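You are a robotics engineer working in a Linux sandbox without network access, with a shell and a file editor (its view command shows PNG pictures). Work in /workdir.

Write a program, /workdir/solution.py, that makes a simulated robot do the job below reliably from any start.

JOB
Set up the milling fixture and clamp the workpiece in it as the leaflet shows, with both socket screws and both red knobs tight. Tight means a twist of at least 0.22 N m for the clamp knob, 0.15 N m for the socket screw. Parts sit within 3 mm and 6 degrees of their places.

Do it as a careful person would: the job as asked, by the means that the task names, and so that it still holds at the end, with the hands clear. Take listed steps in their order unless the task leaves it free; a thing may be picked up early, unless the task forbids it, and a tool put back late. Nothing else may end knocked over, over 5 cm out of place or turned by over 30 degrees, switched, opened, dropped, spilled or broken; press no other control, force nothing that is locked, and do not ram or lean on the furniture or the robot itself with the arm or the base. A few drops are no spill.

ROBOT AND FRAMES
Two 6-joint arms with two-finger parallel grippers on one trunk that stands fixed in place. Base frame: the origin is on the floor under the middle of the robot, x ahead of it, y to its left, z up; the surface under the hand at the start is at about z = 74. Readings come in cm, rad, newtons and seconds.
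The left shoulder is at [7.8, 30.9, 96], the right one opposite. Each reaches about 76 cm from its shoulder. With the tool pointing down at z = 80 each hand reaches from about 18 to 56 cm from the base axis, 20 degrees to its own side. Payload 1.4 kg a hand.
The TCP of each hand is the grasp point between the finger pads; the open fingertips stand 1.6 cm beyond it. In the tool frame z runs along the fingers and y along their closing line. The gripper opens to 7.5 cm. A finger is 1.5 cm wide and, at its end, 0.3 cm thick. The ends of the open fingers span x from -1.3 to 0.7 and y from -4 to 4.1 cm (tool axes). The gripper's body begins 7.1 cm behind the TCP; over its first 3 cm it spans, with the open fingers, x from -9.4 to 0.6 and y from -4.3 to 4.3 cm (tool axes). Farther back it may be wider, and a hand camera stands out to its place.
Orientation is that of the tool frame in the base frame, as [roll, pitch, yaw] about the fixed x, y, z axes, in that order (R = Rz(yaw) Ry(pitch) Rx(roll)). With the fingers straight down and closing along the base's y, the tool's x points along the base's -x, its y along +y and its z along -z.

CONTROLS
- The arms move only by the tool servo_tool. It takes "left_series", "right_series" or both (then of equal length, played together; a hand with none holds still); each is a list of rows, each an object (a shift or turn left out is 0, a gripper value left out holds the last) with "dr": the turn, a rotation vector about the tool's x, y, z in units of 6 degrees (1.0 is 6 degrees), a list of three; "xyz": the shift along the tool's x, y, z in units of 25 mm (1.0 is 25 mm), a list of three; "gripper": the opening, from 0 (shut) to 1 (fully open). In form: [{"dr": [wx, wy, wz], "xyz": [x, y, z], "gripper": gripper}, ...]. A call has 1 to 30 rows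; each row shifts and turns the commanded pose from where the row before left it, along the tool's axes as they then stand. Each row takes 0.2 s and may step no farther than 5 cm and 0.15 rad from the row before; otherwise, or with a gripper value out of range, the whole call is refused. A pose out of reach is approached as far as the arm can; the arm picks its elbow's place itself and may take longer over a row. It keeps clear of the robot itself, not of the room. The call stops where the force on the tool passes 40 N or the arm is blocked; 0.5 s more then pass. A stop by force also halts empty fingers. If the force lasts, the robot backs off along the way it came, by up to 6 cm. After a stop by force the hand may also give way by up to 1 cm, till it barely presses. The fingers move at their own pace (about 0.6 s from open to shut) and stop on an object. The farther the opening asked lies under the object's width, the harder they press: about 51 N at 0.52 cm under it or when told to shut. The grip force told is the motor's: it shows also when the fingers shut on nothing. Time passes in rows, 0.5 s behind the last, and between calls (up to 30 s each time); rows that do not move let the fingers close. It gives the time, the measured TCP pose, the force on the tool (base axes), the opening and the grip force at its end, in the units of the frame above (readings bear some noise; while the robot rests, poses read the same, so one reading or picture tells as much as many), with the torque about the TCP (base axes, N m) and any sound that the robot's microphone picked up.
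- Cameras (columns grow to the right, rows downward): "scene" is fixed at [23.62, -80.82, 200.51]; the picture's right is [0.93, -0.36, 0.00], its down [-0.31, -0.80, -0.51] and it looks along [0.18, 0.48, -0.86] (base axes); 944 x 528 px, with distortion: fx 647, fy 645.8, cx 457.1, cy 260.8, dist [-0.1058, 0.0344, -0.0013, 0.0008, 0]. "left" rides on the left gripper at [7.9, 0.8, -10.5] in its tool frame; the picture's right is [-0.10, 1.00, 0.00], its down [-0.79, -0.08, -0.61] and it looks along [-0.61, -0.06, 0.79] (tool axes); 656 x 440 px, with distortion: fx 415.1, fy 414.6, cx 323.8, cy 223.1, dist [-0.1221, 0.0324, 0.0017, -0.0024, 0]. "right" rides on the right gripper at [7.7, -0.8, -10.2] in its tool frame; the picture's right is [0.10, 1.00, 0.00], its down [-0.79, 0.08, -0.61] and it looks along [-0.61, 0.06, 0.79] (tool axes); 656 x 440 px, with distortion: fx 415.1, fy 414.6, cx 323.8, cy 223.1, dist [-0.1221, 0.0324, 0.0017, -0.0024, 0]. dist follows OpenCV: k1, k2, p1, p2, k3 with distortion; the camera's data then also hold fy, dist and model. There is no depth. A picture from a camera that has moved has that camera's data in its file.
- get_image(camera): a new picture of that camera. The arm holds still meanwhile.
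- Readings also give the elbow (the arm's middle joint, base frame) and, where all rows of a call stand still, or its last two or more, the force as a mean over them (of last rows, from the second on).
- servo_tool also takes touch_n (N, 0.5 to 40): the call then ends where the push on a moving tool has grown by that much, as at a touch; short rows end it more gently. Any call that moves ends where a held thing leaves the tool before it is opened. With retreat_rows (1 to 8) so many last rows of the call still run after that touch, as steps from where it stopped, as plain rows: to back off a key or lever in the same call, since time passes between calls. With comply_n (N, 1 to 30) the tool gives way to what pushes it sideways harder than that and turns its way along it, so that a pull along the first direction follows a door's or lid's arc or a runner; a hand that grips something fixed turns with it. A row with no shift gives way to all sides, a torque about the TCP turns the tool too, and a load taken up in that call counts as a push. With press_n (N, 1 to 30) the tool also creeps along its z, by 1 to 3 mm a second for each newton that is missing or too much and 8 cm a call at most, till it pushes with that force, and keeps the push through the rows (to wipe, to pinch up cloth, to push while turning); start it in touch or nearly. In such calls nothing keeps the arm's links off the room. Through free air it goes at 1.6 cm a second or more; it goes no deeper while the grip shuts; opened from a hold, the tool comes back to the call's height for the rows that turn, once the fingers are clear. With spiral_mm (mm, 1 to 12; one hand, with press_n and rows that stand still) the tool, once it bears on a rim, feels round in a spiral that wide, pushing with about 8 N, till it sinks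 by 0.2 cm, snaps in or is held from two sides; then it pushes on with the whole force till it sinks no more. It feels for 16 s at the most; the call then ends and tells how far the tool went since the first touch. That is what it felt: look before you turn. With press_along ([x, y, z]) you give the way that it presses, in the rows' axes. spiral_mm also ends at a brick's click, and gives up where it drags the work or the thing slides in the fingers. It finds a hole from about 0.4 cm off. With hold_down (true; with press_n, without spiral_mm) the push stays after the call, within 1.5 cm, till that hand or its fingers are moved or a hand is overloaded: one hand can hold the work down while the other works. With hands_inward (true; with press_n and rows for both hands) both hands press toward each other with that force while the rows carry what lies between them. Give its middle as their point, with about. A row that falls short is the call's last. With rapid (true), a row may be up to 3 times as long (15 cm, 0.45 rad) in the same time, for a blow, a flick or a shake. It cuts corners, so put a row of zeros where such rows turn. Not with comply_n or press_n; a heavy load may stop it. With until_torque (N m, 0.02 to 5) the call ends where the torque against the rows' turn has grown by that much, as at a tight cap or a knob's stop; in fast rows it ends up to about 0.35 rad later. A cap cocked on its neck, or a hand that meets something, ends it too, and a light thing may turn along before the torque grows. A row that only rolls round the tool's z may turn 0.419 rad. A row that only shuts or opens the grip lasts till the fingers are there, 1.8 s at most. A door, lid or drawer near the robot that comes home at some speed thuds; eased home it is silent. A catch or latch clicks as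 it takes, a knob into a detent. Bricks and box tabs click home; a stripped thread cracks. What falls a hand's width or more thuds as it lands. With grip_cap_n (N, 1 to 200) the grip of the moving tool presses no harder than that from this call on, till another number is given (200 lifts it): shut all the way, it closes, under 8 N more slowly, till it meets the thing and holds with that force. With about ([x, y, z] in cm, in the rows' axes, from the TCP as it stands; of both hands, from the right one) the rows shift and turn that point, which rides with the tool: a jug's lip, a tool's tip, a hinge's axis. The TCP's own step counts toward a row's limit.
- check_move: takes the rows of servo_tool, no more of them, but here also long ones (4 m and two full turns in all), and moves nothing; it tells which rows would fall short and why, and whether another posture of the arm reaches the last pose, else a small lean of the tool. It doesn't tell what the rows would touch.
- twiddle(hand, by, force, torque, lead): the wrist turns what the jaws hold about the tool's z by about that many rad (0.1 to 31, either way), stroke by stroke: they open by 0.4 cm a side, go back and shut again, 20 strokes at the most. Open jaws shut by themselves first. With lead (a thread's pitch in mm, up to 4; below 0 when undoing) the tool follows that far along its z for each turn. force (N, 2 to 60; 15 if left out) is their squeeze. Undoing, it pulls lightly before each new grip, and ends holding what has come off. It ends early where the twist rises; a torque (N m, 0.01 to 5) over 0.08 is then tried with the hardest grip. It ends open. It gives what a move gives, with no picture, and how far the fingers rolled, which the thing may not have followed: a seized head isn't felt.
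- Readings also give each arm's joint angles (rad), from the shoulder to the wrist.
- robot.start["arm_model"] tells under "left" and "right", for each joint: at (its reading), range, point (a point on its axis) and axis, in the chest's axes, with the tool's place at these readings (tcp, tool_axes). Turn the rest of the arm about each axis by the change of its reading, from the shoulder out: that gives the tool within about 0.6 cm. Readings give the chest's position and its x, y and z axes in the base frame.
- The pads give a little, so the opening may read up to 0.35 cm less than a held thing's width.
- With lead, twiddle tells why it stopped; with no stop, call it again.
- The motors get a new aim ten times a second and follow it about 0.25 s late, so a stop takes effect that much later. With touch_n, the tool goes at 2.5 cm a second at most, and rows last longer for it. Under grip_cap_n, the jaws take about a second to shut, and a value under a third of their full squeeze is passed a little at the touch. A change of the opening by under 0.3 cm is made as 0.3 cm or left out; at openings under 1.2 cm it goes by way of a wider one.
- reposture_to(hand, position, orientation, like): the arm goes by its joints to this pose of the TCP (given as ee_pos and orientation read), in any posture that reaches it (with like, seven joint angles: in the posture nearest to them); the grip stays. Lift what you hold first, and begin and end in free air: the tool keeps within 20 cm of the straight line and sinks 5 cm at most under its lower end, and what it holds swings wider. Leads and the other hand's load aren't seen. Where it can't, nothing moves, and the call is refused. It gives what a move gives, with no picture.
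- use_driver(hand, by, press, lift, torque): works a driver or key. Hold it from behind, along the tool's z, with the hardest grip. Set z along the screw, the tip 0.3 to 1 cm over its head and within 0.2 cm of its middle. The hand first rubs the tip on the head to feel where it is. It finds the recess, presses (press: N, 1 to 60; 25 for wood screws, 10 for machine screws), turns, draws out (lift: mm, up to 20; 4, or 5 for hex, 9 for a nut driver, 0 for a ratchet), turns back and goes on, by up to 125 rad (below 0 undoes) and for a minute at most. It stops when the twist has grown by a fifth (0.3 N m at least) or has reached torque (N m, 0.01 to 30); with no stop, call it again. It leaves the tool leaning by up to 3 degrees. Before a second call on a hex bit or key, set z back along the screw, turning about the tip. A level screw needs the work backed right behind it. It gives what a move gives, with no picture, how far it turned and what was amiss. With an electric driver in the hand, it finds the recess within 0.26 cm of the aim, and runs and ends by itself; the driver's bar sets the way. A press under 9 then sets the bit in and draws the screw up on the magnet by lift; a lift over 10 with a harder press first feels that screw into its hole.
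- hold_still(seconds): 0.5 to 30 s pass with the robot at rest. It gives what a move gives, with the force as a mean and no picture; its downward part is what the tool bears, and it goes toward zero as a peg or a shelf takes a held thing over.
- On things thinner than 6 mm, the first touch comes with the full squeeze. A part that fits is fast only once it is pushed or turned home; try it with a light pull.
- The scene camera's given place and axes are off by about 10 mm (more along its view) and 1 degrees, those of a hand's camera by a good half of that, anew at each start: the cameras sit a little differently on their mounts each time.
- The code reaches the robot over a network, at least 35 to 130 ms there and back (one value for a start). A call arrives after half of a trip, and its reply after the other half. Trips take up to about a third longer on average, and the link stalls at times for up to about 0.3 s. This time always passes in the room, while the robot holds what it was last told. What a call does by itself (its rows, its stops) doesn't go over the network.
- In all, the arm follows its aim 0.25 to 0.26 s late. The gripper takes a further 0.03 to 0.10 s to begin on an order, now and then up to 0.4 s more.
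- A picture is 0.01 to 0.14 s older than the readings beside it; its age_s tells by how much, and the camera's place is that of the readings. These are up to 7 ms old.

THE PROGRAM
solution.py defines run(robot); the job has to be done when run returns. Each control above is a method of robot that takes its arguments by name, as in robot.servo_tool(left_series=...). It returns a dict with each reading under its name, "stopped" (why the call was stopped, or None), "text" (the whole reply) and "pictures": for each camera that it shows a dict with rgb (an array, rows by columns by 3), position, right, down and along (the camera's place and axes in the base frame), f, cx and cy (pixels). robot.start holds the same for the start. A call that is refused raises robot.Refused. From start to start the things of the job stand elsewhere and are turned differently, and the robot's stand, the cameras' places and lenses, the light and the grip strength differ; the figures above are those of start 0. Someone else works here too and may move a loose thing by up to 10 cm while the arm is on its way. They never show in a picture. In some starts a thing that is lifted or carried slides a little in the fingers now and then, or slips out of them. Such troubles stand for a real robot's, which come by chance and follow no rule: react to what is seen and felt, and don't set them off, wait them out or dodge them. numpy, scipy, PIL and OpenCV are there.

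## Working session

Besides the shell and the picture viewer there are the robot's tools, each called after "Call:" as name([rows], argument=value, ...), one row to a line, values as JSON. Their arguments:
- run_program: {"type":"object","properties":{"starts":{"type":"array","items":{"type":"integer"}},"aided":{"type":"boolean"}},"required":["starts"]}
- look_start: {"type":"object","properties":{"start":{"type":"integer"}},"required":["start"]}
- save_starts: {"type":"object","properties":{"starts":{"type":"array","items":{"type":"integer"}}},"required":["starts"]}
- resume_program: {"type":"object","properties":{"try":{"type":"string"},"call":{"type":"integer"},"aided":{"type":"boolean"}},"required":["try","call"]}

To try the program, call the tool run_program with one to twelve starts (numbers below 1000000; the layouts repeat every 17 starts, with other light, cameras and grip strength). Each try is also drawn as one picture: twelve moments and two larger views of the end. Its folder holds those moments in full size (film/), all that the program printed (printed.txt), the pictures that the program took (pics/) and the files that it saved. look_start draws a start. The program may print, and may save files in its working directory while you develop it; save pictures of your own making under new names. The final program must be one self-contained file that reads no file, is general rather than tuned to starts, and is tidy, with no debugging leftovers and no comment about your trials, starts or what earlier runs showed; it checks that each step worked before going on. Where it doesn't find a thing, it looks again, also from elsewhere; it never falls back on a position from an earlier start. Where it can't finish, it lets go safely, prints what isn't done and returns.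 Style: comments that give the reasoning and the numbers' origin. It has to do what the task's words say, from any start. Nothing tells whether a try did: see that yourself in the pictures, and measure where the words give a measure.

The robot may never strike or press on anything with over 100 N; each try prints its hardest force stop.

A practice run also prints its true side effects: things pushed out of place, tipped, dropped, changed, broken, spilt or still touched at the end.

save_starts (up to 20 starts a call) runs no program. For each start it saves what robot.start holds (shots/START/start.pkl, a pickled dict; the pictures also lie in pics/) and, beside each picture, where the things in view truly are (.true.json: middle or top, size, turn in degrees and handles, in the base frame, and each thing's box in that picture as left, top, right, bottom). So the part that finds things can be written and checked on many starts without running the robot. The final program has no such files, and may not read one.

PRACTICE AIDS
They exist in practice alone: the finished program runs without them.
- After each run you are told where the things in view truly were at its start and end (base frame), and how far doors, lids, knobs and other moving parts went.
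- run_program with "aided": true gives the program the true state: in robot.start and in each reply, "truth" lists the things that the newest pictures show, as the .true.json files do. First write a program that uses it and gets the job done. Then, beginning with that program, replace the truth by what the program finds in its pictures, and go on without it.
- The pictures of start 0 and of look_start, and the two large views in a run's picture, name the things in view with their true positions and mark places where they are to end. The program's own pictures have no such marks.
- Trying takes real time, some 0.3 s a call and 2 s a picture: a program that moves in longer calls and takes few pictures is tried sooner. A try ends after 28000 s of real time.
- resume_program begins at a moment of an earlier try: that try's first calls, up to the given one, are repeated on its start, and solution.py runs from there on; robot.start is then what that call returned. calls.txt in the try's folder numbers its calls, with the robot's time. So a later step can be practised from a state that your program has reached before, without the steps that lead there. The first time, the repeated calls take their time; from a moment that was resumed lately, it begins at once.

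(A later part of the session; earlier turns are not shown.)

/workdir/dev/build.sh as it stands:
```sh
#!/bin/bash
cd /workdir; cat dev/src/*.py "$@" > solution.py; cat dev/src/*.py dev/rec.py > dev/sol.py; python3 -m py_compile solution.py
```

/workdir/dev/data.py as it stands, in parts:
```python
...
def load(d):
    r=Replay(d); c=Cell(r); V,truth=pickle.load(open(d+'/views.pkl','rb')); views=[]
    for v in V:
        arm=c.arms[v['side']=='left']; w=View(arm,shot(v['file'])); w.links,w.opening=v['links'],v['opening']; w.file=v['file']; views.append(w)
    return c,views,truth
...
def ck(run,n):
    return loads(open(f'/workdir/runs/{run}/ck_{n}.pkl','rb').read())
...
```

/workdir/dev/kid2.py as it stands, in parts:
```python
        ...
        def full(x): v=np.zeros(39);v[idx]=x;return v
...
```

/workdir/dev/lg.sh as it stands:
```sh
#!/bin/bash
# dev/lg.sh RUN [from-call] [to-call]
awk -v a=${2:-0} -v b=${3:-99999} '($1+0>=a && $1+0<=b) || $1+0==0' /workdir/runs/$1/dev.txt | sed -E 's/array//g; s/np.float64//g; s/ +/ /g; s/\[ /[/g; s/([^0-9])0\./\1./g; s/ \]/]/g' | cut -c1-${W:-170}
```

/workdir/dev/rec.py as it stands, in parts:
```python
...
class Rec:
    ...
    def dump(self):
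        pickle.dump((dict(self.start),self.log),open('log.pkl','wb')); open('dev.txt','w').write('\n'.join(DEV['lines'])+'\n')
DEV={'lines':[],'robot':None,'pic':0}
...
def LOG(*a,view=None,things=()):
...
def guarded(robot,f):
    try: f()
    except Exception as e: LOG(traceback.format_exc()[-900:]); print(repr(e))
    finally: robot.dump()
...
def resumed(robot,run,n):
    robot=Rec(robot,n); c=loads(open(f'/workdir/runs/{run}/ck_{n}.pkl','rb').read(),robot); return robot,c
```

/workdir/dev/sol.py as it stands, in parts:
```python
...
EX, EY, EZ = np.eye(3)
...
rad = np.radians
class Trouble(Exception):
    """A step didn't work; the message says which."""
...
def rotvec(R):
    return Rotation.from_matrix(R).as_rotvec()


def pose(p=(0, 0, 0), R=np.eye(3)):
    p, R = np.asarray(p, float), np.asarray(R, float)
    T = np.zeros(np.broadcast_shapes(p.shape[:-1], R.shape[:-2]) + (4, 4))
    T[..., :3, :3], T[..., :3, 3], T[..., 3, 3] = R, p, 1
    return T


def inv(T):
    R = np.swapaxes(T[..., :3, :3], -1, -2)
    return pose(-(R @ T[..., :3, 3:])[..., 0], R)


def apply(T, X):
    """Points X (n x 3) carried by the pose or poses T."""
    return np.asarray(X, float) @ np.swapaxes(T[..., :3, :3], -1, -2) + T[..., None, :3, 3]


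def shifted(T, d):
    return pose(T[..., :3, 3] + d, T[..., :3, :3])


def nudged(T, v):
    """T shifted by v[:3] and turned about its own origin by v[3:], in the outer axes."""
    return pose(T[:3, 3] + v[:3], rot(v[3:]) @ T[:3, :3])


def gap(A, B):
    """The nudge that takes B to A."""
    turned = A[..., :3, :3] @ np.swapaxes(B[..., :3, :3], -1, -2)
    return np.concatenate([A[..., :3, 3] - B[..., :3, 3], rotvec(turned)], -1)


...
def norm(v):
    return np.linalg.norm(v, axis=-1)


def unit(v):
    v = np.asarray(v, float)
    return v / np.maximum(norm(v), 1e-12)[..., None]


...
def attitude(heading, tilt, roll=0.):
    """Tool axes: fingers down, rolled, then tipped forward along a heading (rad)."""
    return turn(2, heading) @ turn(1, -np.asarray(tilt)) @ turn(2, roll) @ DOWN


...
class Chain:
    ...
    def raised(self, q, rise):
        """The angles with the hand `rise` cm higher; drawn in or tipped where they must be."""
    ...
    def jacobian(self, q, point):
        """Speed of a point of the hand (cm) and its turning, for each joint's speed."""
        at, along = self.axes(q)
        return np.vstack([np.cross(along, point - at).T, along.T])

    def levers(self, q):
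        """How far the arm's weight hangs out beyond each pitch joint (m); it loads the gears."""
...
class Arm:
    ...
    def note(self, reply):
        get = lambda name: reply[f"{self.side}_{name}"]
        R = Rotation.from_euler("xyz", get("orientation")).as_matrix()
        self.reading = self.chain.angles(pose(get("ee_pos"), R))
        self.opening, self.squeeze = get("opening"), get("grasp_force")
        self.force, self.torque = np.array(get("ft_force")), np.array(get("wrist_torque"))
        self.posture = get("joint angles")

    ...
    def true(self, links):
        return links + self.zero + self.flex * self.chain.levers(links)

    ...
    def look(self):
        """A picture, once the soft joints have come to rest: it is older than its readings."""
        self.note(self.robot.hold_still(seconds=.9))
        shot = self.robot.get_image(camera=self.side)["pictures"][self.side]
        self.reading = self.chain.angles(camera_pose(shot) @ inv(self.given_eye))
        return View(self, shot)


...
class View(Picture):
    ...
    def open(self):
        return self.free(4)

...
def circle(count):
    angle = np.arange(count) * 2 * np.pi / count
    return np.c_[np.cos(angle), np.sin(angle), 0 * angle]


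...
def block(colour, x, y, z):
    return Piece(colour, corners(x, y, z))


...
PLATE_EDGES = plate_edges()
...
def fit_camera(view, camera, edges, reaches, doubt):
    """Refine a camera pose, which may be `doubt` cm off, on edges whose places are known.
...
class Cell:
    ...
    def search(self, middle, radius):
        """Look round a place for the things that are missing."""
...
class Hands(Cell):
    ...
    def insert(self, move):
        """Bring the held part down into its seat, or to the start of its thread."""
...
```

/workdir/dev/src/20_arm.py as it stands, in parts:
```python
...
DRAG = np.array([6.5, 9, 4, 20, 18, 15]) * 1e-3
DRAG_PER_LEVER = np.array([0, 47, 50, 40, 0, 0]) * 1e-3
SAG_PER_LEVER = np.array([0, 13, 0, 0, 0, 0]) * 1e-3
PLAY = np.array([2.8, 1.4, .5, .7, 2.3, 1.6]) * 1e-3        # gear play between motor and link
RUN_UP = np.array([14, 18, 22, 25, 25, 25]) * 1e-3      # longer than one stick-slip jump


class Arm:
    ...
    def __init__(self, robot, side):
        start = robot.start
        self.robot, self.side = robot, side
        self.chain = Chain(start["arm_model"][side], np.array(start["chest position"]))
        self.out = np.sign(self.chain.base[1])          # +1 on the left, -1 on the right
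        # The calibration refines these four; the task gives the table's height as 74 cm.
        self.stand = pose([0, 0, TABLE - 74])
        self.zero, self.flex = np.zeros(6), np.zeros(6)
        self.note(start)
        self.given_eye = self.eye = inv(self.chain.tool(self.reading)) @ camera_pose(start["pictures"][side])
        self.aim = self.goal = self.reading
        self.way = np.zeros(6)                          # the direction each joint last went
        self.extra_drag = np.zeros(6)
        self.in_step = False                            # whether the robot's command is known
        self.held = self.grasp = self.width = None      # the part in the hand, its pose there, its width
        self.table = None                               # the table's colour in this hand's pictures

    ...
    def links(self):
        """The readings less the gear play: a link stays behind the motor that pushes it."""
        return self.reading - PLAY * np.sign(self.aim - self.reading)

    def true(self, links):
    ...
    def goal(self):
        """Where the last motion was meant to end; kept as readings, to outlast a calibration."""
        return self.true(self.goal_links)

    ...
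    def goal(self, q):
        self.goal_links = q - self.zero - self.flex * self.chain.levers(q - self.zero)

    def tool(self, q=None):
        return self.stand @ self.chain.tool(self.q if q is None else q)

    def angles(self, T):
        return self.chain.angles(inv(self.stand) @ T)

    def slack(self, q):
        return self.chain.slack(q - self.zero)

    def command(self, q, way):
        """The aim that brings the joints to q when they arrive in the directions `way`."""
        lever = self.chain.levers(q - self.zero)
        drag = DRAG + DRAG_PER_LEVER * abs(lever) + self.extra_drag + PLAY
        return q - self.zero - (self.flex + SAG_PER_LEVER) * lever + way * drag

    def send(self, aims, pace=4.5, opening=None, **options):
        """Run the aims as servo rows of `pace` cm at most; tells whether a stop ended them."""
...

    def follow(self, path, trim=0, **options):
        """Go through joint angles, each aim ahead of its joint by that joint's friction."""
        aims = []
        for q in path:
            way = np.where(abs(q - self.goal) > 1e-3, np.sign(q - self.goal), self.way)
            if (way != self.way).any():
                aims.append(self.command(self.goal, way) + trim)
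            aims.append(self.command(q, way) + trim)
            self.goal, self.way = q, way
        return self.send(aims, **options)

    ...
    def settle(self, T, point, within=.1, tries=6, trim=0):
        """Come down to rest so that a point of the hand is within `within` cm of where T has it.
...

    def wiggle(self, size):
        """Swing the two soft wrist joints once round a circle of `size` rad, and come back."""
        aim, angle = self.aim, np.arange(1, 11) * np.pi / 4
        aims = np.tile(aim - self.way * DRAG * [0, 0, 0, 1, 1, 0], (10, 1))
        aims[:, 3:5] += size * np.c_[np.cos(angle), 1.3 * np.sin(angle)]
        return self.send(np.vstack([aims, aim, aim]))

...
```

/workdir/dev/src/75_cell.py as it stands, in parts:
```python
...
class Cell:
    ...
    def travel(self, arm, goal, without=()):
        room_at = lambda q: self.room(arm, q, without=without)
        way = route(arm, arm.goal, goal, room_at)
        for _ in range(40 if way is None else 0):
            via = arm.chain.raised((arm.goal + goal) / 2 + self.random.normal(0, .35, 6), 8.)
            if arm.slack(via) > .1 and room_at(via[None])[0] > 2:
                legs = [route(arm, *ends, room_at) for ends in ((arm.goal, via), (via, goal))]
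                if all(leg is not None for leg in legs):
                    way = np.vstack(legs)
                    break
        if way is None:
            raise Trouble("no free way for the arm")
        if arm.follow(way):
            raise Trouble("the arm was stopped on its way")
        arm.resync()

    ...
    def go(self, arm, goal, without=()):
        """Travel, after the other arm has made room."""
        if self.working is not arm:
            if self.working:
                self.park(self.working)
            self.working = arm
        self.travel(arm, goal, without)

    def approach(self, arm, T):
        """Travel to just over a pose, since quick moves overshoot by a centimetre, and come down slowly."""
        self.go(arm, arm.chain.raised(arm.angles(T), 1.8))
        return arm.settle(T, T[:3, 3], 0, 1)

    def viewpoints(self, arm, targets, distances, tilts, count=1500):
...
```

View /workdir/v/a.png

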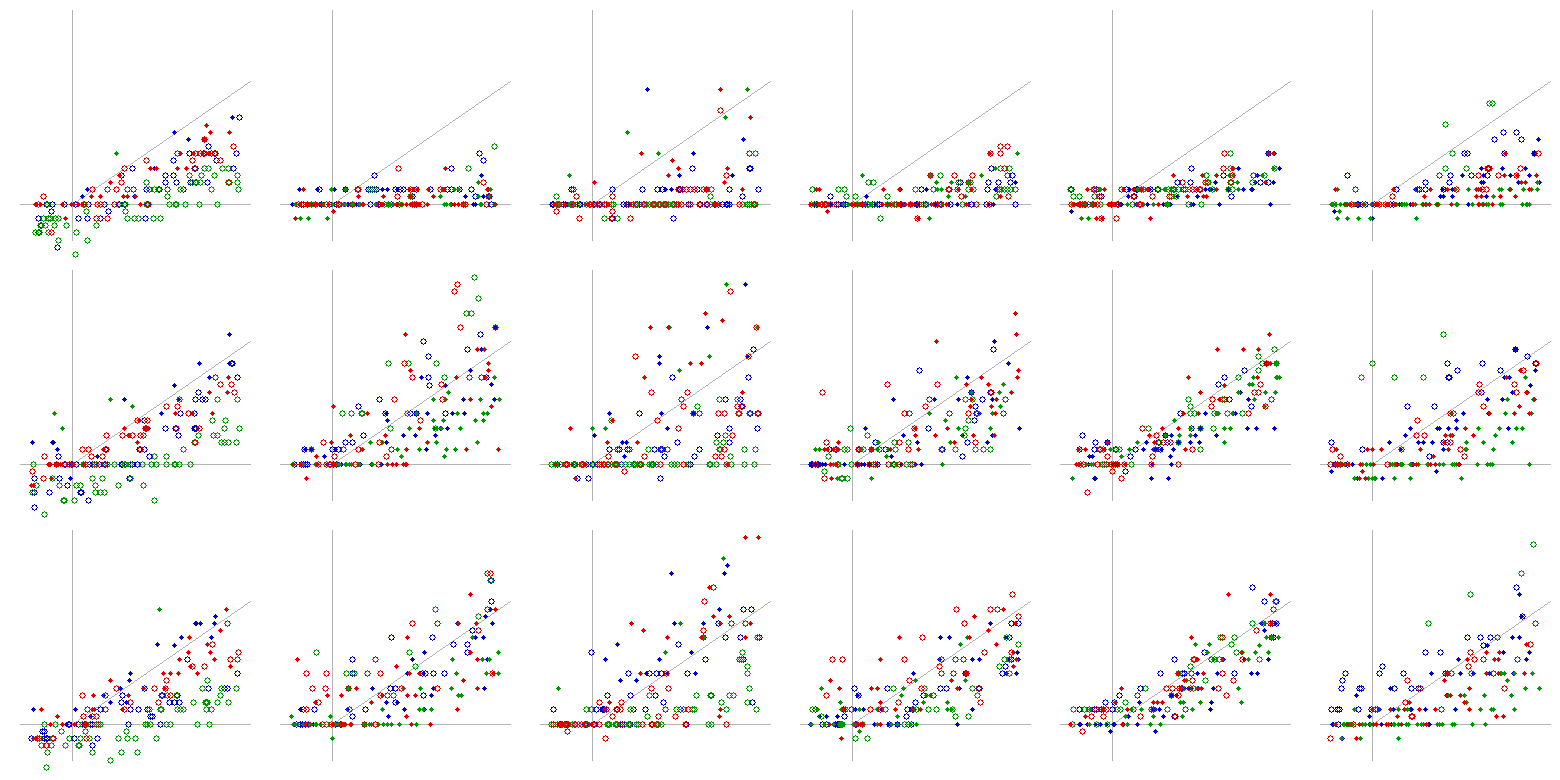

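```bash
cd /workdir
python3 - <<'E'
import re
p='/workdir/dev/src/20_arm.py'; s=open(p).read()
s=s.replace('''RUN_UP = np.array([14, 18, 22, 25, 25, 25]) * 1e-3      # longer than one stick-slip jump
''','''LEAST_STEP = np.array([2.5, 5, 5, 1.5, 1.5, 5]) * 1e-3      # smaller steps aren't worth a try
''')
s=s.replace('''        self.extra_drag = np.zeros(6)
''','''        self.trim = np.zeros((2, 6))                    # what the friction model misses here, down and up
''')
s=s.replace('''        drag = DRAG + DRAG_PER_LEVER * abs(lever) + self.extra_drag + PLAY
        return q - self.zero - (self.flex + SAG_PER_LEVER) * lever + way * drag
''','''        drag = DRAG + DRAG_PER_LEVER * abs(lever) + PLAY
        return q - self.zero - (self.flex + SAG_PER_LEVER) * lever + way * drag + np.where(way > 0, *self.trim[::-1])
''')
a=s.index('    def follow(self'); b=s.index('    def wiggle(self')
s=s[:a]+'''    def follow(self, path, **options):
        """Go through joint angles, each aim ahead of its joint by that joint's friction."""
        aims = []
        for q in path:
            way = np.where(abs(q - self.goal) > 1e-3, np.sign(q - self.goal), self.way)
            if (way != self.way).any():
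                aims.append(self.command(self.goal, way))
            aims.append(self.command(q, way))
            self.goal, self.way = q, way
        return self.send(aims, **options)

    def line(self, T, step=1.):
        """Joint angles along the straight way from the present goal to the pose T."""
        start = self.tool(self.goal)
        whole = gap(T, start)
        count = int(max(norm(whole[:3]) / step, norm(whole[3:]) / .1)) + 1
        return self.angles(np.array([nudged(start, whole * k / count) for k in range(1, count + 1)]))

    def step(self, change, rows=1, learn=True):
        """Move some joints a little from where they are; the others keep their aims and stay stuck."""
        moving = abs(change) > LEAST_STEP
        self.way = np.where(moving, np.sign(change), self.way)
        ramp = np.linspace(self.q, self.q + change, rows + 1)[np.r_[rows == 1:rows + 1, rows, rows]]
        stopped = self.send(np.where(moving, self.command(ramp, self.way), self.aim))
        if learn and not stopped:
            short = np.clip(self.aim - self.command(self.q, self.way), -.012, .012) * moving
            self.trim[(self.way > 0).astype(int), np.arange(6)] += short * np.where(short * self.way > 0, .9, .5)
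        self.goal = self.q
        return stopped

    def slide(self, T, **options):
        """Go slowly and straight to a pose nearby."""
        change = self.angles(T) - self.q
        return self.step(change, int(norm(gap(T, self.tool())[:3]) / .45) + 1, **options)

    def poise(self, T, point, height, within=.05, yaw=.03):
        """Hover so that the shoulder alone would bring a point of the hand down to where T has it.

        One joint's arc is exact, however much it sticks and slips. The wrist, which takes the
        finest steps, aims that arc; the large joints help only where it would tilt the hand
        by over 1.5 degrees. The aim is to be `within` cm, the heading within `yaw` rad.
        """
        target = self.angles(T)
        J = self.chain.jacobian(target, apply(inv(self.stand), [point])[0])
        rise = np.eye(6)[1] / J[2, 1]
        weights = np.diag([1, 1, 1, .4, .4, within / yaw]) @ J
        wrist = [1, 3, 4, 5]
        for attempt in range(16):
            off = self.q - target
            over = J[2] @ off
            miss = J @ (off - rise * over)
            change = np.zeros(6)
            change[wrist] = np.linalg.lstsq(weights[:, wrist], -weights @ off, rcond=None)[0]
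            ease = 1 + max(attempt - 4, 0) * .15
            DEV['poise'] = (attempt, miss[:2].round(2), (miss[3:] * 57).round(1), round(over, 2))
            if norm((J @ (off + change))[3:]) > .026 * ease or over > height + 1:
                change = (rise * (height + .2) - off) * .9
            elif norm(miss[:2]) > within * ease or abs(miss[5]) > yaw * ease:
                change[1] = 0
                change *= .85
                if over + J[2] @ change < height / 2:
                    change = rise * (height - over - J[2] @ change)
            else:
                return
            if self.step(change):
                raise Trouble("the hand met something on its way")

    def lower(self, point, z):
        """Bring a point that rides with the hand down to the height z, by the shoulder alone."""
        slope = self.chain.jacobian(self.q, apply(inv(self.stand), [point])[0])[2, 1]
        self.step(np.eye(6)[1] * (z - point[2]) / slope, int(abs(z - point[2]) / .3) + 1, False)

'''+s[b:]
open(p,'w').write(s)
p='/workdir/dev/src/75_cell.py'; s=open(p).read()
s=s.replace('''        self.go(arm, arm.chain.raised(arm.angles(T), 1.8))
        return arm.settle(T, T[:3, 3], 0, 1)
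''','''        self.go(arm, arm.chain.raised(arm.angles(T), 1.8))
        arm.slide(T)
''')
s=s.replace('''        if arm.follow(way):
            raise Trouble("the arm was stopped on its way")''','''        arm.trim *= np.exp(-norm(goal - arm.goal))
        if arm.follow(way):
            raise Trouble("the arm was stopped on its way")''')
open(p,'w').write(s)
E
cat > dev/e8.py <<'E'
def run(robot):
    robot,c=resumed(robot,'016_start4',133)
    for a in c.arms: a.trim=np.zeros((2,6))
    def job():
        rng=np.random.default_rng(1)
        for k in range(30):
            arm=c.arms[k>=18]
            while True:
                p=np.array([rng.uniform(-10,14),arm.out*rng.uniform(-8,30),10]); d=p-apply(arm.stand,[arm.chain.base])[0]
                tilt=rng.uniform(-.3,.8); T=pose(p,attitude(np.arctan2(d[1],d[0])+rng.uniform(-.7,.7),tilt,0))
                if arm.slack(arm.angles(np.array([T,shifted(T,3*EZ)]))).min()>.1: break
            tip=lambda: apply(arm.tool(),[[0,0,2.5]])[0]; goal=apply(T,[[0,0,2.5]])[0]
            c.approach(arm,shifted(T,1.2*EZ)); a=tip()-goal
            t=robot.last['t']; arm.poise(T,goal,.9); info=DEV['poise']; t=robot.last['t']-t
            arm.lower(tip(),goal[2]); e=tip()-goal
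            sl=arm.chain.jacobian(arm.q,apply(inv(arm.stand),[goal])[0])[:3,1]
            LOG(f'r{norm(d[:2]):.0f} l{tilt*57:.0f}',a,*info,f'{t:.0f}s',(e-sl*e[2]/sl[2])[:2],e[2])
    guarded(robot,job)
E
dev/build.sh dev/rec.py dev/e8.py
```

```text
(no output)
```

Call:
resume_program(try="016_start4", call=133)

```text
start 4: the program ran to its end; ended at 587 s after 220 calls; force stops 0; side effects: none; picture: runs/018_start4/film.png
truly, at the start (base frame, cm): rest button middle [61.3, 13.2, 75.2], turned 100.0 degrees; shoulder pin middle [33.3, 5.3, 75.9], turned 175.0 degrees; shoulder pin middle [52.3, 21.8, 75.9], turned -83.0 degrees; heel post middle [29.3, 5.6, 76.1], turned 91.0 degrees; heel post middle [24.0, 4.1, 76.1], turned -130.0 degrees; tooling ball middle [26.4, 0.5, 76.1], turned 107.0 degrees; aluminum workpiece middle [51.4, 12.2, 74.9], turned -47.0 degrees; strap clamp middle [26.7, -8.2, 74.6], turned -78.0 degrees; thick washer middle [58.9, -23.0, 74.4], turned -52.0 degrees; strap clamp middle [37.0, -62.4, 74.6], turned 28.0 degrees; thick washer middle [42.5, -39.0, 74.4], turned 105.0 degrees; setting block middle [44.0, -29.3, 74.8], turned 10.0 degrees; clamp knob middle [30.2, -47.4, 75.2], turned 160.0 degrees; clamp knob middle [27.7, -23.8, 75.2], turned 19.0 degrees; socket screw middle [46.0, -53.1, 74.5], turned -29.0 degrees; socket screw middle [32.9, -28.4, 74.5], turned -140.0 degrees
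truly, at the end (base frame, cm): rest button middle [61.3, 13.2, 75.2], turned 100.0 degrees; shoulder pin middle [33.3, 5.3, 75.9], turned 175.0 degrees; shoulder pin middle [52.3, 21.8, 75.9], turned -83.0 degrees; heel post middle [29.3, 5.6, 76.1], turned 91.0 degrees; heel post middle [24.0, 4.1, 76.1], turned -130.0 degrees; tooling ball middle [26.4, 0.5, 76.1], turned 107.0 degrees; aluminum workpiece middle [51.4, 12.2, 74.9], turned -47.0 degrees; strap clamp middle [26.7, -8.2, 74.6], turned -78.0 degrees; thick washer middle [58.9, -23.0, 74.4], turned -52.0 degrees; strap clamp middle [37.0, -62.4, 74.6], turned 28.0 degrees; thick washer middle [42.5, -39.0, 74.4], turned 105.0 degrees; setting block middle [44.0, -29.3, 74.8], turned 10.0 degrees; clamp knob middle [30.2, -47.4, 75.2], turned 160.0 degrees; clamp knob middle [27.7, -23.8, 75.2], turned 19.0 degrees; socket screw middle [46.0, -53.1, 74.5], turned -29.0 degrees; socket screw middle [32.9, -28.4, 74.5], turned -140.0 degrees
```

```bash
cd /workdir; dev/lg.sh 018_start4 | cut -d' ' -f4-
```

```text
r39 l-8 [-.05 .07 1.21] 3 [.04 .02] [-.2 .5 -.2] .83 3s [-.03 .06] -.07
r35 l35 [-.2 -.09 1.] 3 [.01 .02] [-.5 .8 .] 1.15 3s [-.06 -.06] -.02
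r47 l30 [-.16 .03 1.24] 6 [.03 .06] [-.1 .1 .3] .82 7s [.06 .12] -.21
r34 l2 [-.09 .19 1.19] 3 [-. .03] [. .9 -.] .87 4s [-.03 .01] -.23
r32 l-4 [.1 .05 1.16] 4 [.03 -.01] [-.4 .9 .1] .85 5s [-.02 .01] -.22
r47 l13 [-.03 .09 1.15] 5 [.06 -.01] [-.4 .6 .2] .89 6s [-.16 -.05] -.15
r49 l17 [-.09 .09 1.17] 4 [. -.02] [-.2 .5 .1] .70 5s [.14 .05] -.19
r31 l15 [-.04 .01 1.21] 2 [.02 -.03] [-.1 -.1 -.3] 1.08 2s [.08 -.08] -.08
r41 l21 [-.12 .22 1.2] 6 [.01 .02] [-.1 .7 -.1] 1.05 7s [. -.06] -.03
r28 l12 [-.09 -.04 1.15] 7 [-.04 -.] [-.5 1.2 -.1] .91 8s [.15 .05] -.03
r41 l20 [-.04 .12 1.28] 6 [.01 -.02] [-.3 .7 -.3] .99 7s [.12 -.06] -.03
r47 l15 [-.09 .15 1.28] 4 [-.04 .02] [-.3 .8 -.3] .83 5s [.28 .01] .03
r29 l26 [-.05 .16 1.19] 8 [-.07 -.02] [-. 1.5 .2] 1.05 9s [.13 -.12] .09
r30 l-5 [.04 .01 1.17] 6 [-.05 -.01] [. 1.2 .1] .82 7s [-.07 .04] .06
r47 l38 [-.03 .22 1.21] 7 [. .03] [.2 .7 .4] 1.17 8s [.08 .02] -.03
r42 l23 [-.18 -.03 1.19] 5 [.04 -.03] [-.6 .6 .2] 1.05 6s [.1 .06] .07
r49 l20 [-.02 .03 1.22] 2 [-.03 -.01] [-.4 1. .2] 1.23 2s [-.08 .07] -.17
r43 l35 [-.12 .23 1.24] 7 [-.01 -.05] [-.6 .7 .2] 1.05 8s [.12 -.1] .12
r56 l31 [.07 -.05 1.41] 7 [. .04] [.6 .7 -.] 1.43 8s [-.08 .1] -.71
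r50 l26 [-.07 .07 .8] 1 [.02 -.03] [.3 .4 .1] .87 1s [.04 -.11] -.11
r37 l7 [-.13 -. 1.1] 1 [-.03 .04] [.7 .9 .2] 1.02 1s [.12 .1] -.07
r52 l37 [.1 . 1.18] 2 [.03 .] [.2 .8 -.3] 1.15 2s [.06 -.02] .02
r37 l27 [-.01 -.04 1.12] 2 [-.02 -.01] [.4 1. -.1] .98 2s [.13 -.1] -.13
r47 l25 [-.07 -.24 1.17] 3 [.02 -.01] [.9 .3 .1] .94 3s [-.1 .04] -.19
r42 l28 [.01 -.08 1.14] 4 [.03 -.] [.3 .7 -.2] .99 5s [-.16 .04] -.24
r52 l33 [.15 .17 1.13] 5 [-.04 .03] [.3 .8 .1] .86 6s [-.09 .06] -.07
r41 l26 [-.07 -.17 1.1] 5 [.03 .04] [.6 .5 -.1] .97 6s [.07 -.01] -.15
r40 l-4 [.18 -.05 1.21] 4 [-. -.] [.7 .7 -.3] 1.03 5s [-.04 -.04] -.41
r41 l1 [.13 -.09 1.09] 4 [.04 -.] [.2 .9 .2] .80 5s [.09 -.03] -.20
r57 l43 [-.04 -.13 .85] 1 [-.02 .04] [.8 .3 -.2] .87 1s [.07 .04] -.21
```

```bash
cd /workdir; cat > dev/p8.py <<'E'
import sys; sys.path.insert(0,'dev')
from data import *
run=sys.argv[1]
c=ck('016_start4',133)
st,log=pickle.load(open(f'runs/{run}/log.pkl','rb'))
for l in open(f'runs/{run}/dev.txt'):
    if not l.strip(): continue
    n=int(l.split()[0])-133
    y0,y1=log[n-2][2],log[n-1][2]; side='left' if 'left_series' in log[n-1][1] else 'right'
    arm=c.arms[side=='left']; arm.note(y0); a=arm.reading; arm.note(y1); b=arm.reading
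    B=np.array(y1[side+'_joint angles'])-y0[side+'_joint angles']
    print(l.split()[2:4],(B[[0,1,3,4,5,6]]*1e3).round().astype(int),((b-a)*1e3).round().astype(int),l.split('s ')[-1].strip())
E
python3 dev/p8.py 018_start4
```

```text
['r39', 'l-8'] [ 0 27  0  1 -1  0] [-1 24  1  2  4 -1] [-0.03  0.06] -0.07
['r35', 'l35'] [ 0 31  0  5  3 -2] [ 0 32  1  4 -3  1] [-0.06 -0.06] -0.02
['r47', 'l30'] [ 0 23  0 -3  0  0] [ 1 23 -1 -2  1 -1] [0.06 0.12] -0.21
['r34', 'l2'] [ 0 34  0  2 -2 -2] [-1 35  1  1  2  5] [-0.03  0.01] -0.23
['r32', 'l-4'] [ 0 37  0  2 -2  0] [ 1 35  2 -1  1  0] [-0.02  0.01] -0.22
['r47', 'l13'] [ 0 19  7  2 -2  0] [-1 21  3  6  4  1] [-0.16 -0.05] -0.15
['r49', 'l17'] [ 0 19  1 -5 -5  0] [-1 20 -2 -4  7  0] [0.14 0.05] -0.19
['r31', 'l15'] [-2 44  2 -5  0  1] [ 0 42  2 -4 -2 -1] [ 0.08 -0.08] -0.08
['r41', 'l21'] [ 0 26  0 -2  6  2] [ 0 27  1 -1 -5 -3] [ 0.   -0.06] -0.03
['r28', 'l12'] [ 2 37  0 -9  0  0] [ 0 35  2 -9  0  1] [0.15 0.05] -0.03
['r41', 'l20'] [ 0 24  0 -5  0  0] [-1 25  1 -6  1  0] [ 0.12 -0.06] -0.03
['r47', 'l15'] [ -2  18   0 -12   2   0] [ -1  19  -1 -11  -2  -1] [0.28 0.01] 0.03
['r29', 'l26'] [  0  36   0 -10   3   0] [  0  36   1 -10  -3   2] [ 0.13 -0.12] 0.09
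['r30', 'l-5'] [ 0 28  2  0 -4  0] [-1 26  2 -1  4  0] [-0.07  0.04] 0.06
['r47', 'l38'] [ 0 28  0 -5  0  0] [ 1 27  0 -4 -2 -2] [0.08 0.02] -0.03
['r42', 'l23'] [ 0 25  2 -5 -2  0] [ 1 24  1 -6  0 -1] [0.1  0.06] 0.07
['r49', 'l20'] [ 2 24  9 -9  1  0] [ 3 24 11 -9 -2 -1] [-0.08  0.07] -0.17
['r43', 'l35'] [ 0 24  1 -9  0  0] [-1 24  1 -8  2  2] [ 0.12 -0.1 ] 0.12
['r56', 'l31'] [  0  31  21 -12   2   0] [ -1  31  21 -13   1  -1] [-0.08  0.1 ] -0.71
['r50', 'l26'] [ 2 19  0 -3 -2  0] [ 0 21  0 -3 -2 -2] [ 0.04 -0.11] -0.11
['r37', 'l7'] [ 0 32  0 -3  7  0] [ 1 30  2 -5  7  0] [0.12 0.1 ] -0.07
['r52', 'l37'] [ 0 21  6 -7  2  0] [ 0 22  2 -4  1 -1] [ 0.06 -0.02] 0.02
['r37', 'l27'] [ -1  31   3 -12   0   0] [  0  31   4 -12   0   1] [ 0.13 -0.1 ] -0.13
['r47', 'l25'] [ 0 22  1  3 -2  0] [ 0 23  2  3 -2  0] [-0.1   0.04] -0.19
['r42', 'l28'] [ 0 28  2  7  0  0] [ 0 26  4  4  0  1] [-0.16  0.04] -0.24
['r52', 'l33'] [ 0 18  1  0  2  0] [ 0 18  0  2  1  1] [-0.09  0.06] -0.07
['r41', 'l26'] [ 0 26  1 -2 -2  2] [-1 28  0 -2 -1  1] [ 0.07 -0.01] -0.15
['r40', 'l-4'] [ 2 36  0 -2 -2  0] [ 0 38  1  0 -3 -1] [-0.04 -0.04] -0.41
['r41', 'l1'] [ 0 22  4 -6  0  0] [-1 23  4 -6  2 -2] [ 0.09 -0.03] -0.20
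['r57', 'l43'] [ 2 19  1 -3  5  0] [ 0 20 -1 -1  5  1] [0.07 0.04] -0.21
```

```bash
cd /workdir; python3 - <<'E'
p='/workdir/dev/src/20_arm.py'; s=open(p).read()
s=s.replace('''        """Move some joints a little from where they are; the others keep their aims and stay stuck."""''','''        """Move some joints a little from where they are. The others are eased, or they would creep on."""''')
s=s.replace('''        stopped = self.send(np.where(moving, self.command(ramp, self.way), self.aim))
''','''        eased = .65 * self.command(self.q, self.way) + .35 * self.command(self.q, -self.way)
        stopped = self.send(np.where(moving, self.command(ramp, self.way), eased))
''')
open(p,'w').write(s)
E
dev/build.sh dev/rec.py dev/e8.py
```

```text
(no output)
```

Call:
resume_program(try="016_start4", call=133)

```text
start 4: the program ran to its end; ended at 648 s after 265 calls; force stops 0; side effects: none; picture: runs/019_start4/film.png
truly, at the start (base frame, cm): rest button middle [61.3, 13.2, 75.2], turned 100.0 degrees; shoulder pin middle [33.3, 5.3, 75.9], turned 175.0 degrees; shoulder pin middle [52.3, 21.8, 75.9], turned -83.0 degrees; heel post middle [29.3, 5.6, 76.1], turned 91.0 degrees; heel post middle [24.0, 4.1, 76.1], turned -130.0 degrees; tooling ball middle [26.4, 0.5, 76.1], turned 107.0 degrees; aluminum workpiece middle [51.4, 12.2, 74.9], turned -47.0 degrees; strap clamp middle [26.7, -8.2, 74.6], turned -78.0 degrees; thick washer middle [58.9, -23.0, 74.4], turned -52.0 degrees; strap clamp middle [37.0, -62.4, 74.6], turned 28.0 degrees; thick washer middle [42.5, -39.0, 74.4], turned 105.0 degrees; setting block middle [44.0, -29.3, 74.8], turned 10.0 degrees; clamp knob middle [30.2, -47.4, 75.2], turned 160.0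 degrees; clamp knob middle [27.7, -23.8, 75.2], turned 19.0 degrees; socket screw middle [46.0, -53.1, 74.5], turned -29.0 degrees; socket screw middle [32.9, -28.4, 74.5], turned -140.0 degrees
truly, at the end (base frame, cm): rest button middle [61.3, 13.2, 75.2], turned 100.0 degrees; shoulder pin middle [33.3, 5.3, 75.9], turned 175.0 degrees; shoulder pin middle [52.3, 21.8, 75.9], turned -83.0 degrees; heel post middle [29.3, 5.6, 76.1], turned 91.0 degrees; heel post middle [24.0, 4.1, 76.1], turned -130.0 degrees; tooling ball middle [26.4, 0.5, 76.1], turned 107.0 degrees; aluminum workpiece middle [51.4, 12.2, 74.9], turned -47.0 degrees; strap clamp middle [26.7, -8.2, 74.6], turned -78.0 degrees; thick washer middle [58.9, -23.0, 74.4], turned -52.0 degrees; strap clamp middle [37.0, -62.4, 74.6], turned 28.0 degrees; thick washer middle [42.5, -39.0, 74.4], turned 105.0 degrees; setting block middle [44.0, -29.3, 74.8], turned 10.0 degrees; clamp knob middle [30.2, -47.4, 75.2], turned 160.0 degrees; clamp knob middle [27.7, -23.8, 75.2], turned 19.0 degrees; socket screw middle [46.0, -53.1, 74.5], turned -29.0 degrees; socket screw middle [32.9, -28.4, 74.5], turned -140.0 degrees
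```

```bash
cd /workdir; python3 dev/p8.py 019_start4 | sed -E 's/\] \[[^]]*\] \[/] [/; s/ +/ /g'; dev/lg.sh 019_start4 | grep -o ' [0-9]*s ' | tr -d '\n'
```

```text
['r39', 'l-8'] [ 0 24 4 -1 -1 0] [-0.1 -0.07] 0.12
['r35', 'l35'] [-1 41 2 -2 1 -1] [-0.03 -0.04] -0.06
['r47', 'l30'] [ 2 28 -1 1 -3 0] [-0.17 0.17] -0.05
['r34', 'l2'] [ 0 42 1 1 2 0] [-0.09 0.01] -0.06
['r32', 'l-4'] [-1 44 0 2 -1 0] [-0.05 -0.03] -0.14
['r47', 'l13'] [ 0 30 1 0 -1 1] [-0.01 -0.06] -0.06
['r49', 'l17'] [ 1 34 1 0 2 0] [0.02 0.07] -0.39
['r31', 'l15'] [ 2 40 2 -1 0 2] [-0.01 0.06] 0.02
['r41', 'l21'] [ 0 40 1 0 0 1] [-0.04 -0.08] -0.25
['r28', 'l12'] [ 0 41 1 -2 0 -1] [-0.04 0.12] 0.01
['r41', 'l20'] [ 3 30 1 0 0 -1] [-0.01 0.17] 0.07
['r47', 'l15'] [ 0 20 1 1 -1 0] [-0.06 -0.03] 0.19
['r29', 'l26'] [ 1 50 -1 3 -1 0] [-0.04 -0. ] -0.09
['r30', 'l-5'] [ 1 49 1 2 -2 -1] [-0.11 -0.01] -0.19
['r47', 'l38'] [ 0 28 2 -1 -1 1] [-0.03 0.23] 0.07
['r42', 'l23'] [ 1 36 2 0 -1 1] [-0.19 0.22] -0.21
['r49', 'l20'] [ 1 24 2 2 1 0] [-0.12 0.04] 0.04
['r43', 'l35'] [ 0 35 -1 2 -1 -1] [-0.01 -0. ] 0.06
['r56', 'l31'] [ 0 20 5 -4 -4 0] [-0.05 -0.07] 0.10
['r50', 'l26'] [ 0 25 -1 1 0 0] [-0.01 -0.01] -0.11
['r37', 'l7'] [-1 39 2 -2 -1 2] [-0.04 -0.11] -0.12
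['r52', 'l37'] [ 0 19 5 -5 -2 -1] [0.17 0.22] 0.17
['r37', 'l27'] [-2 43 -1 0 -3 0] [-0.04 -0.16] -0.08
['r47', 'l25'] [ 1 30 3 -2 -1 -1] [0.03 0.06] -0.17
['r42', 'l28'] [ 0 34 2 -2 0 0] [-0.02 0.02] -0.15
['r52', 'l33'] [ 1 24 2 -2 0 0] [0.04 0.12] 0.04
['r41', 'l26'] [-1 31 0 -1 -3 -1] [-0.01 -0.13] 0.13
['r40', 'l-4'] [-1 30 5 -2 3 -1] [-0.04 0.06] -0.20
['r41', 'l1'] [-1 27 3 -3 -3 0] [-0.08 -0.11] 0.16
['r57', 'l43'] [-2 24 0 2 2 1] [-0.29 -0.21] 0.09
 5s  4s  10s  1s  7s  8s  8s  5s  10s  5s  12s  5s  4s  3s  13s  12s  6s  2s  8s  4s  15s  1s  13s  4s  4s  9s  4s  6s  8s  4s 
```

```bash
cd /workdir; cat > dev/e9.py <<'E'
def run(robot):
    robot,c=resumed(robot,'016_start4',133)
    for a in c.arms: a.trim=np.zeros((2,6))
    def job():
        rng=np.random.default_rng(1); out=[]; arm=c.arms[0]
        p=np.array([7,-1,9.]); d=p-apply(arm.stand,[arm.chain.base])[0]
        T=pose(p,attitude(np.arctan2(d[1],d[0]),.15,0)); c.approach(arm,T); arm.step(np.zeros(6)); base=arm.aim.copy(); r0=arm.reading.copy()
        drag=DRAG+DRAG_PER_LEVER*abs(arm.chain.levers(r0))+PLAY; mid=r0-SAG_PER_LEVER*arm.chain.levers(r0)
        for js in ((0,2),(4,3),(1,5)):
            for k in range(45):
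                aim=mid.copy()
                for j in js: aim[j]+=np.sin(k*2*np.pi/22.5)*(drag[j]+.012)
                arm.send([aim]*2); v=arm.look()
                cam,info,good,share=fit_camera(v,v.camera,PLATE_EDGES,(6,6,5,4,3,3,2,2,2),.5)
                out.append((js,aim-mid,arm.reading.copy(),np.array(robot.last['right_joint angles']),cam,good))
        pickle.dump(out,open('steps.pkl','wb'))
    guarded(robot,job)
E
dev/build.sh dev/rec.py dev/e9.py
```

```text
(no output)
```

Call:
resume_program(try="016_start4", call=133)

```text
start 4: the program ran to its end; ended at 561 s after 410 calls; force stops 0; side effects: none; picture: runs/020_start4/film.png
truly, at the start (base frame, cm): rest button middle [61.3, 13.2, 75.2], turned 100.0 degrees; shoulder pin middle [33.3, 5.3, 75.9], turned 175.0 degrees; shoulder pin middle [52.3, 21.8, 75.9], turned -83.0 degrees; heel post middle [29.3, 5.6, 76.1], turned 91.0 degrees; heel post middle [24.0, 4.1, 76.1], turned -130.0 degrees; tooling ball middle [26.4, 0.5, 76.1], turned 107.0 degrees; aluminum workpiece middle [51.4, 12.2, 74.9], turned -47.0 degrees; strap clamp middle [26.7, -8.2, 74.6], turned -78.0 degrees; thick washer middle [58.9, -23.0, 74.4], turned -52.0 degrees; strap clamp middle [37.0, -62.4, 74.6], turned 28.0 degrees; thick washer middle [42.5, -39.0, 74.4], turned 105.0 degrees; setting block middle [44.0, -29.3, 74.8], turned 10.0 degrees; clamp knob middle [30.2, -47.4, 75.2], turned 160.0 degrees; clamp knob middle [27.7, -23.8, 75.2], turned 19.0 degrees; socket screw middle [46.0, -53.1, 74.5], turned -29.0 degrees; socket screw middle [32.9, -28.4, 74.5], turned -140.0 degrees
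truly, at the end (base frame, cm): rest button middle [61.3, 13.2, 75.2], turned 100.0 degrees; rest button middle [24.0, 21.3, 75.2], turned 17.0 degrees; shoulder pin middle [33.3, 5.3, 75.9], turned 175.0 degrees; shoulder pin middle [52.3, 21.8, 75.9], turned -83.0 degrees; heel post middle [29.3, 5.6, 76.1], turned 91.0 degrees; heel post middle [24.0, 4.1, 76.1], turned -130.0 degrees; tooling ball middle [26.4, 0.5, 76.1], turned 107.0 degrees; aluminum workpiece middle [51.4, 12.2, 74.9], turned -47.0 degrees; strap clamp middle [26.7, -8.2, 74.6], turned -78.0 degrees; thick washer middle [58.9, -23.0, 74.4], turned -52.0 degrees; strap clamp middle [37.0, -62.4, 74.6], turned 28.0 degrees; thick washer middle [42.5, -39.0, 74.4], turned 105.0 degrees; setting block middle [44.0, -29.3, 74.8], turned 10.0 degrees; clamp knob middle [30.2, -47.4, 75.2], turned 160.0 degrees; clamp knob middle [27.7, -23.8, 75.2], turned 19.0 degrees; socket screw middle [46.0, -53.1, 74.5], turned -29.0 degrees
```

```bash
cd /workdir; cat > dev/p9.py <<'E'
import sys; sys.path.insert(0,'dev')
from data import *
c=ck('016_start4',133); arm=c.arms[0]
o=pickle.load(open('runs/020_start4/steps.pkl','rb'))
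W=H=380; im=np.full((2*H,3*W,3),255,np.uint8); im2=im.copy()
for b in range(3):
    x=o[45*b:45*b+45]; js=list(x[0][0]); aim=np.array([a[1] for a in x]); R=np.array([a[2] for a in x]); C=np.array([a[4] for a in x])
    P=np.array([1.,0,0]); q0=arm.true(R.mean(0)); J=arm.chain.jacobian(q0,apply(inv(arm.stand),[P])[0]); J=np.vstack([arm.stand[:3,:3]@J[:3],arm.stand[:3,:3]@J[3:]])
    M=C@inv(arm.tool(arm.true(R))@arm.eye); d=np.c_[apply(M,[P])[:,0]-P,rotvec(M[:,:3,:3])]; d-=d.mean(0)
    s=unit(P-C[0,:3,3]); Wt=np.zeros((4,6)); Wt[:3,:3]=np.eye(3)-.8*np.outer(s,s); Wt[3,3:]=6*s
    e=np.linalg.lstsq(Wt@J[:,js],Wt@d.T,rcond=None)[0].T*1e3
    print(js,np.mean([a[5] for a in x]),e.std(0))
    for i,j in enumerate(js):
        r=(R[:,j]-R[:,j].mean())*1e3; lead=(aim[:,j]-aim[:,j].mean())*1e3-r; sc=W/2.2/abs(lead).max()
        pts=np.c_[b*W+W/2+lead*sc,i*H+H/2-e[:,i]*25].astype(np.int32); cv2.polylines(im,[pts],False,(0,0,200))
        for p in pts: cv2.circle(im,tuple(map(int,p)),2,(0,0,0),-1)
        cv2.putText(im,f'j{j+1} err(mrad,25px) vs lead +-{abs(lead).max():.0f}',(b*W+5,i*H+15),0,.45,(0,0,0))
        k=np.arange(45)
        for y,col in (((aim[:,j])*1e3,(180,180,180)),(r,(0,0,200)),(r+e[:,i],(0,150,0))):
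            cv2.polylines(im2,[np.c_[b*W+10+k*8,i*H+H/2-y*6].astype(np.int32)],False,col)
cv2.imwrite('v/a.png',np.vstack([im,im2]))
E
python3 dev/p9.py
```

```text
[0, 2] 113.28888888888889 [2.93 0.35]
[4, 3] 105.2 [3.06 0.88]
[1, 5] 103.91111111111111 [1.75 1.34]
```

View /workdir/v/a.png

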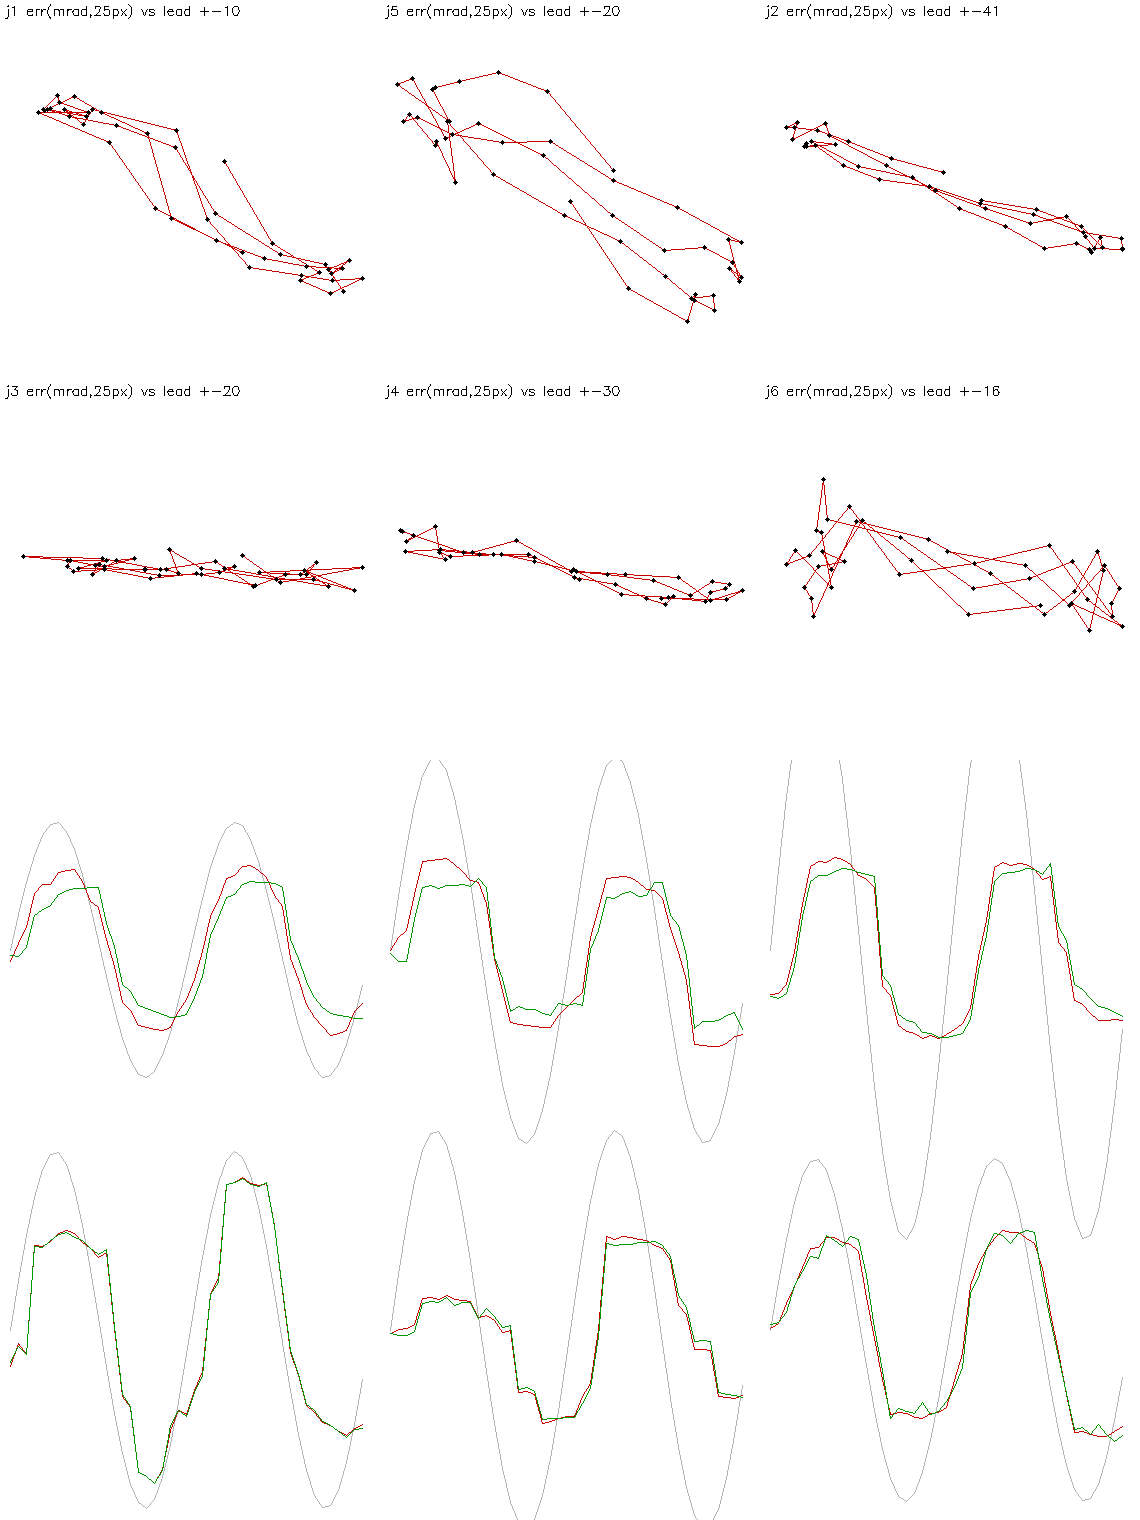

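```bash
cd /workdir
python3 - <<'E'
p='/workdir/dev/src/20_arm.py'; s=open(p).read()
s=s.replace('''PLAY = np.array([2.8, 1.4, .5, .7, 2.3, 1.6]) * 1e-3        # gear play between motor and link
''','''# A link stays behind the motor that pushes it: by its gear's play and by a share of the command's lead.
PLAY = np.array([2.3, 0, 0, 0, .7, 0]) * 1e-3
GIVE = np.array([.13, .055, .017, .042, .11, .09])
EASE = np.array([0, .35, .35, .35, .3, .3])                 # how far across its dead band a resting joint is eased
''')
s=s.replace('''        """The readings less the gear play: a link stays behind the motor that pushes it."""
        return self.reading - PLAY * np.sign(self.aim - self.reading)
''','''        lead = self.aim - self.reading
        return self.reading - GIVE * lead - PLAY * np.tanh(lead / .0015)
''')
s=s.replace("drag = DRAG + DRAG_PER_LEVER * abs(lever) + PLAY","drag = (DRAG + DRAG_PER_LEVER * abs(lever)) * (1 + GIVE) + PLAY")
s=s.replace("eased = .65 * self.command(self.q, self.way) + .35 * self.command(self.q, -self.way)","eased = np.where(EASE, (1 - EASE) * self.command(self.q, self.way) + EASE * self.command(self.q, -self.way), self.aim)")
open(p,'w').write(s)
E
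cat > dev/p8.py <<'E'
import sys,re,numpy as np
L=[l for l in open(f'runs/{sys.argv[1]}/dev.txt') if l.strip()]
e=np.array([[float(x) for x in re.findall(r'-?\d+\.\d*',l.split('s ')[-1])] for l in L]); t=[int(re.search(r' (\d+)s ',l).group(1)) for l in L]
print('rms',np.sqrt((e[:,:2]**2).sum(1).mean()),np.sort(np.hypot(*e[:,:2].T)).round(2),'z',e[:,2].mean(),e[:,2].std(),'t',t)
E
dev/build.sh dev/rec.py dev/e8.py
```

```text
(no output)
```

Call:
resume_program(try="016_start4", call=133)

```text
start 4: the program ran to its end; ended at 587 s after 216 calls; force stops 0; side effects: none; picture: runs/021_start4/film.png
truly, at the start (base frame, cm): rest button middle [61.3, 13.2, 75.2], turned 100.0 degrees; shoulder pin middle [33.3, 5.3, 75.9], turned 175.0 degrees; shoulder pin middle [52.3, 21.8, 75.9], turned -83.0 degrees; heel post middle [29.3, 5.6, 76.1], turned 91.0 degrees; heel post middle [24.0, 4.1, 76.1], turned -130.0 degrees; tooling ball middle [26.4, 0.5, 76.1], turned 107.0 degrees; aluminum workpiece middle [51.4, 12.2, 74.9], turned -47.0 degrees; strap clamp middle [26.7, -8.2, 74.6], turned -78.0 degrees; thick washer middle [58.9, -23.0, 74.4], turned -52.0 degrees; strap clamp middle [37.0, -62.4, 74.6], turned 28.0 degrees; thick washer middle [42.5, -39.0, 74.4], turned 105.0 degrees; setting block middle [44.0, -29.3, 74.8], turned 10.0 degrees; clamp knob middle [30.2, -47.4, 75.2], turned 160.0 degrees; clamp knob middle [27.7, -23.8, 75.2], turned 19.0 degrees; socket screw middle [46.0, -53.1, 74.5], turned -29.0 degrees; socket screw middle [32.9, -28.4, 74.5], turned -140.0 degrees
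truly, at the end (base frame, cm): rest button middle [61.3, 13.2, 75.2], turned 100.0 degrees; shoulder pin middle [33.3, 5.3, 75.9], turned 175.0 degrees; shoulder pin middle [52.3, 21.8, 75.9], turned -83.0 degrees; heel post middle [29.3, 5.6, 76.1], turned 91.0 degrees; heel post middle [24.0, 4.1, 76.1], turned -130.0 degrees; tooling ball middle [26.4, 0.5, 76.1], turned 107.0 degrees; aluminum workpiece middle [51.4, 12.2, 74.9], turned -47.0 degrees; strap clamp middle [26.7, -8.2, 74.6], turned -78.0 degrees; thick washer middle [58.9, -23.0, 74.4], turned -52.0 degrees; strap clamp middle [37.0, -62.4, 74.6], turned 28.0 degrees; thick washer middle [42.5, -39.0, 74.4], turned 105.0 degrees; setting block middle [44.0, -29.3, 74.8], turned 10.0 degrees; clamp knob middle [30.2, -47.4, 75.2], turned 160.0 degrees; clamp knob middle [27.7, -23.8, 75.2], turned 19.0 degrees; socket screw middle [46.0, -53.1, 74.5], turned -29.0 degrees; socket screw middle [32.9, -28.4, 74.5], turned -140.0 degrees
```

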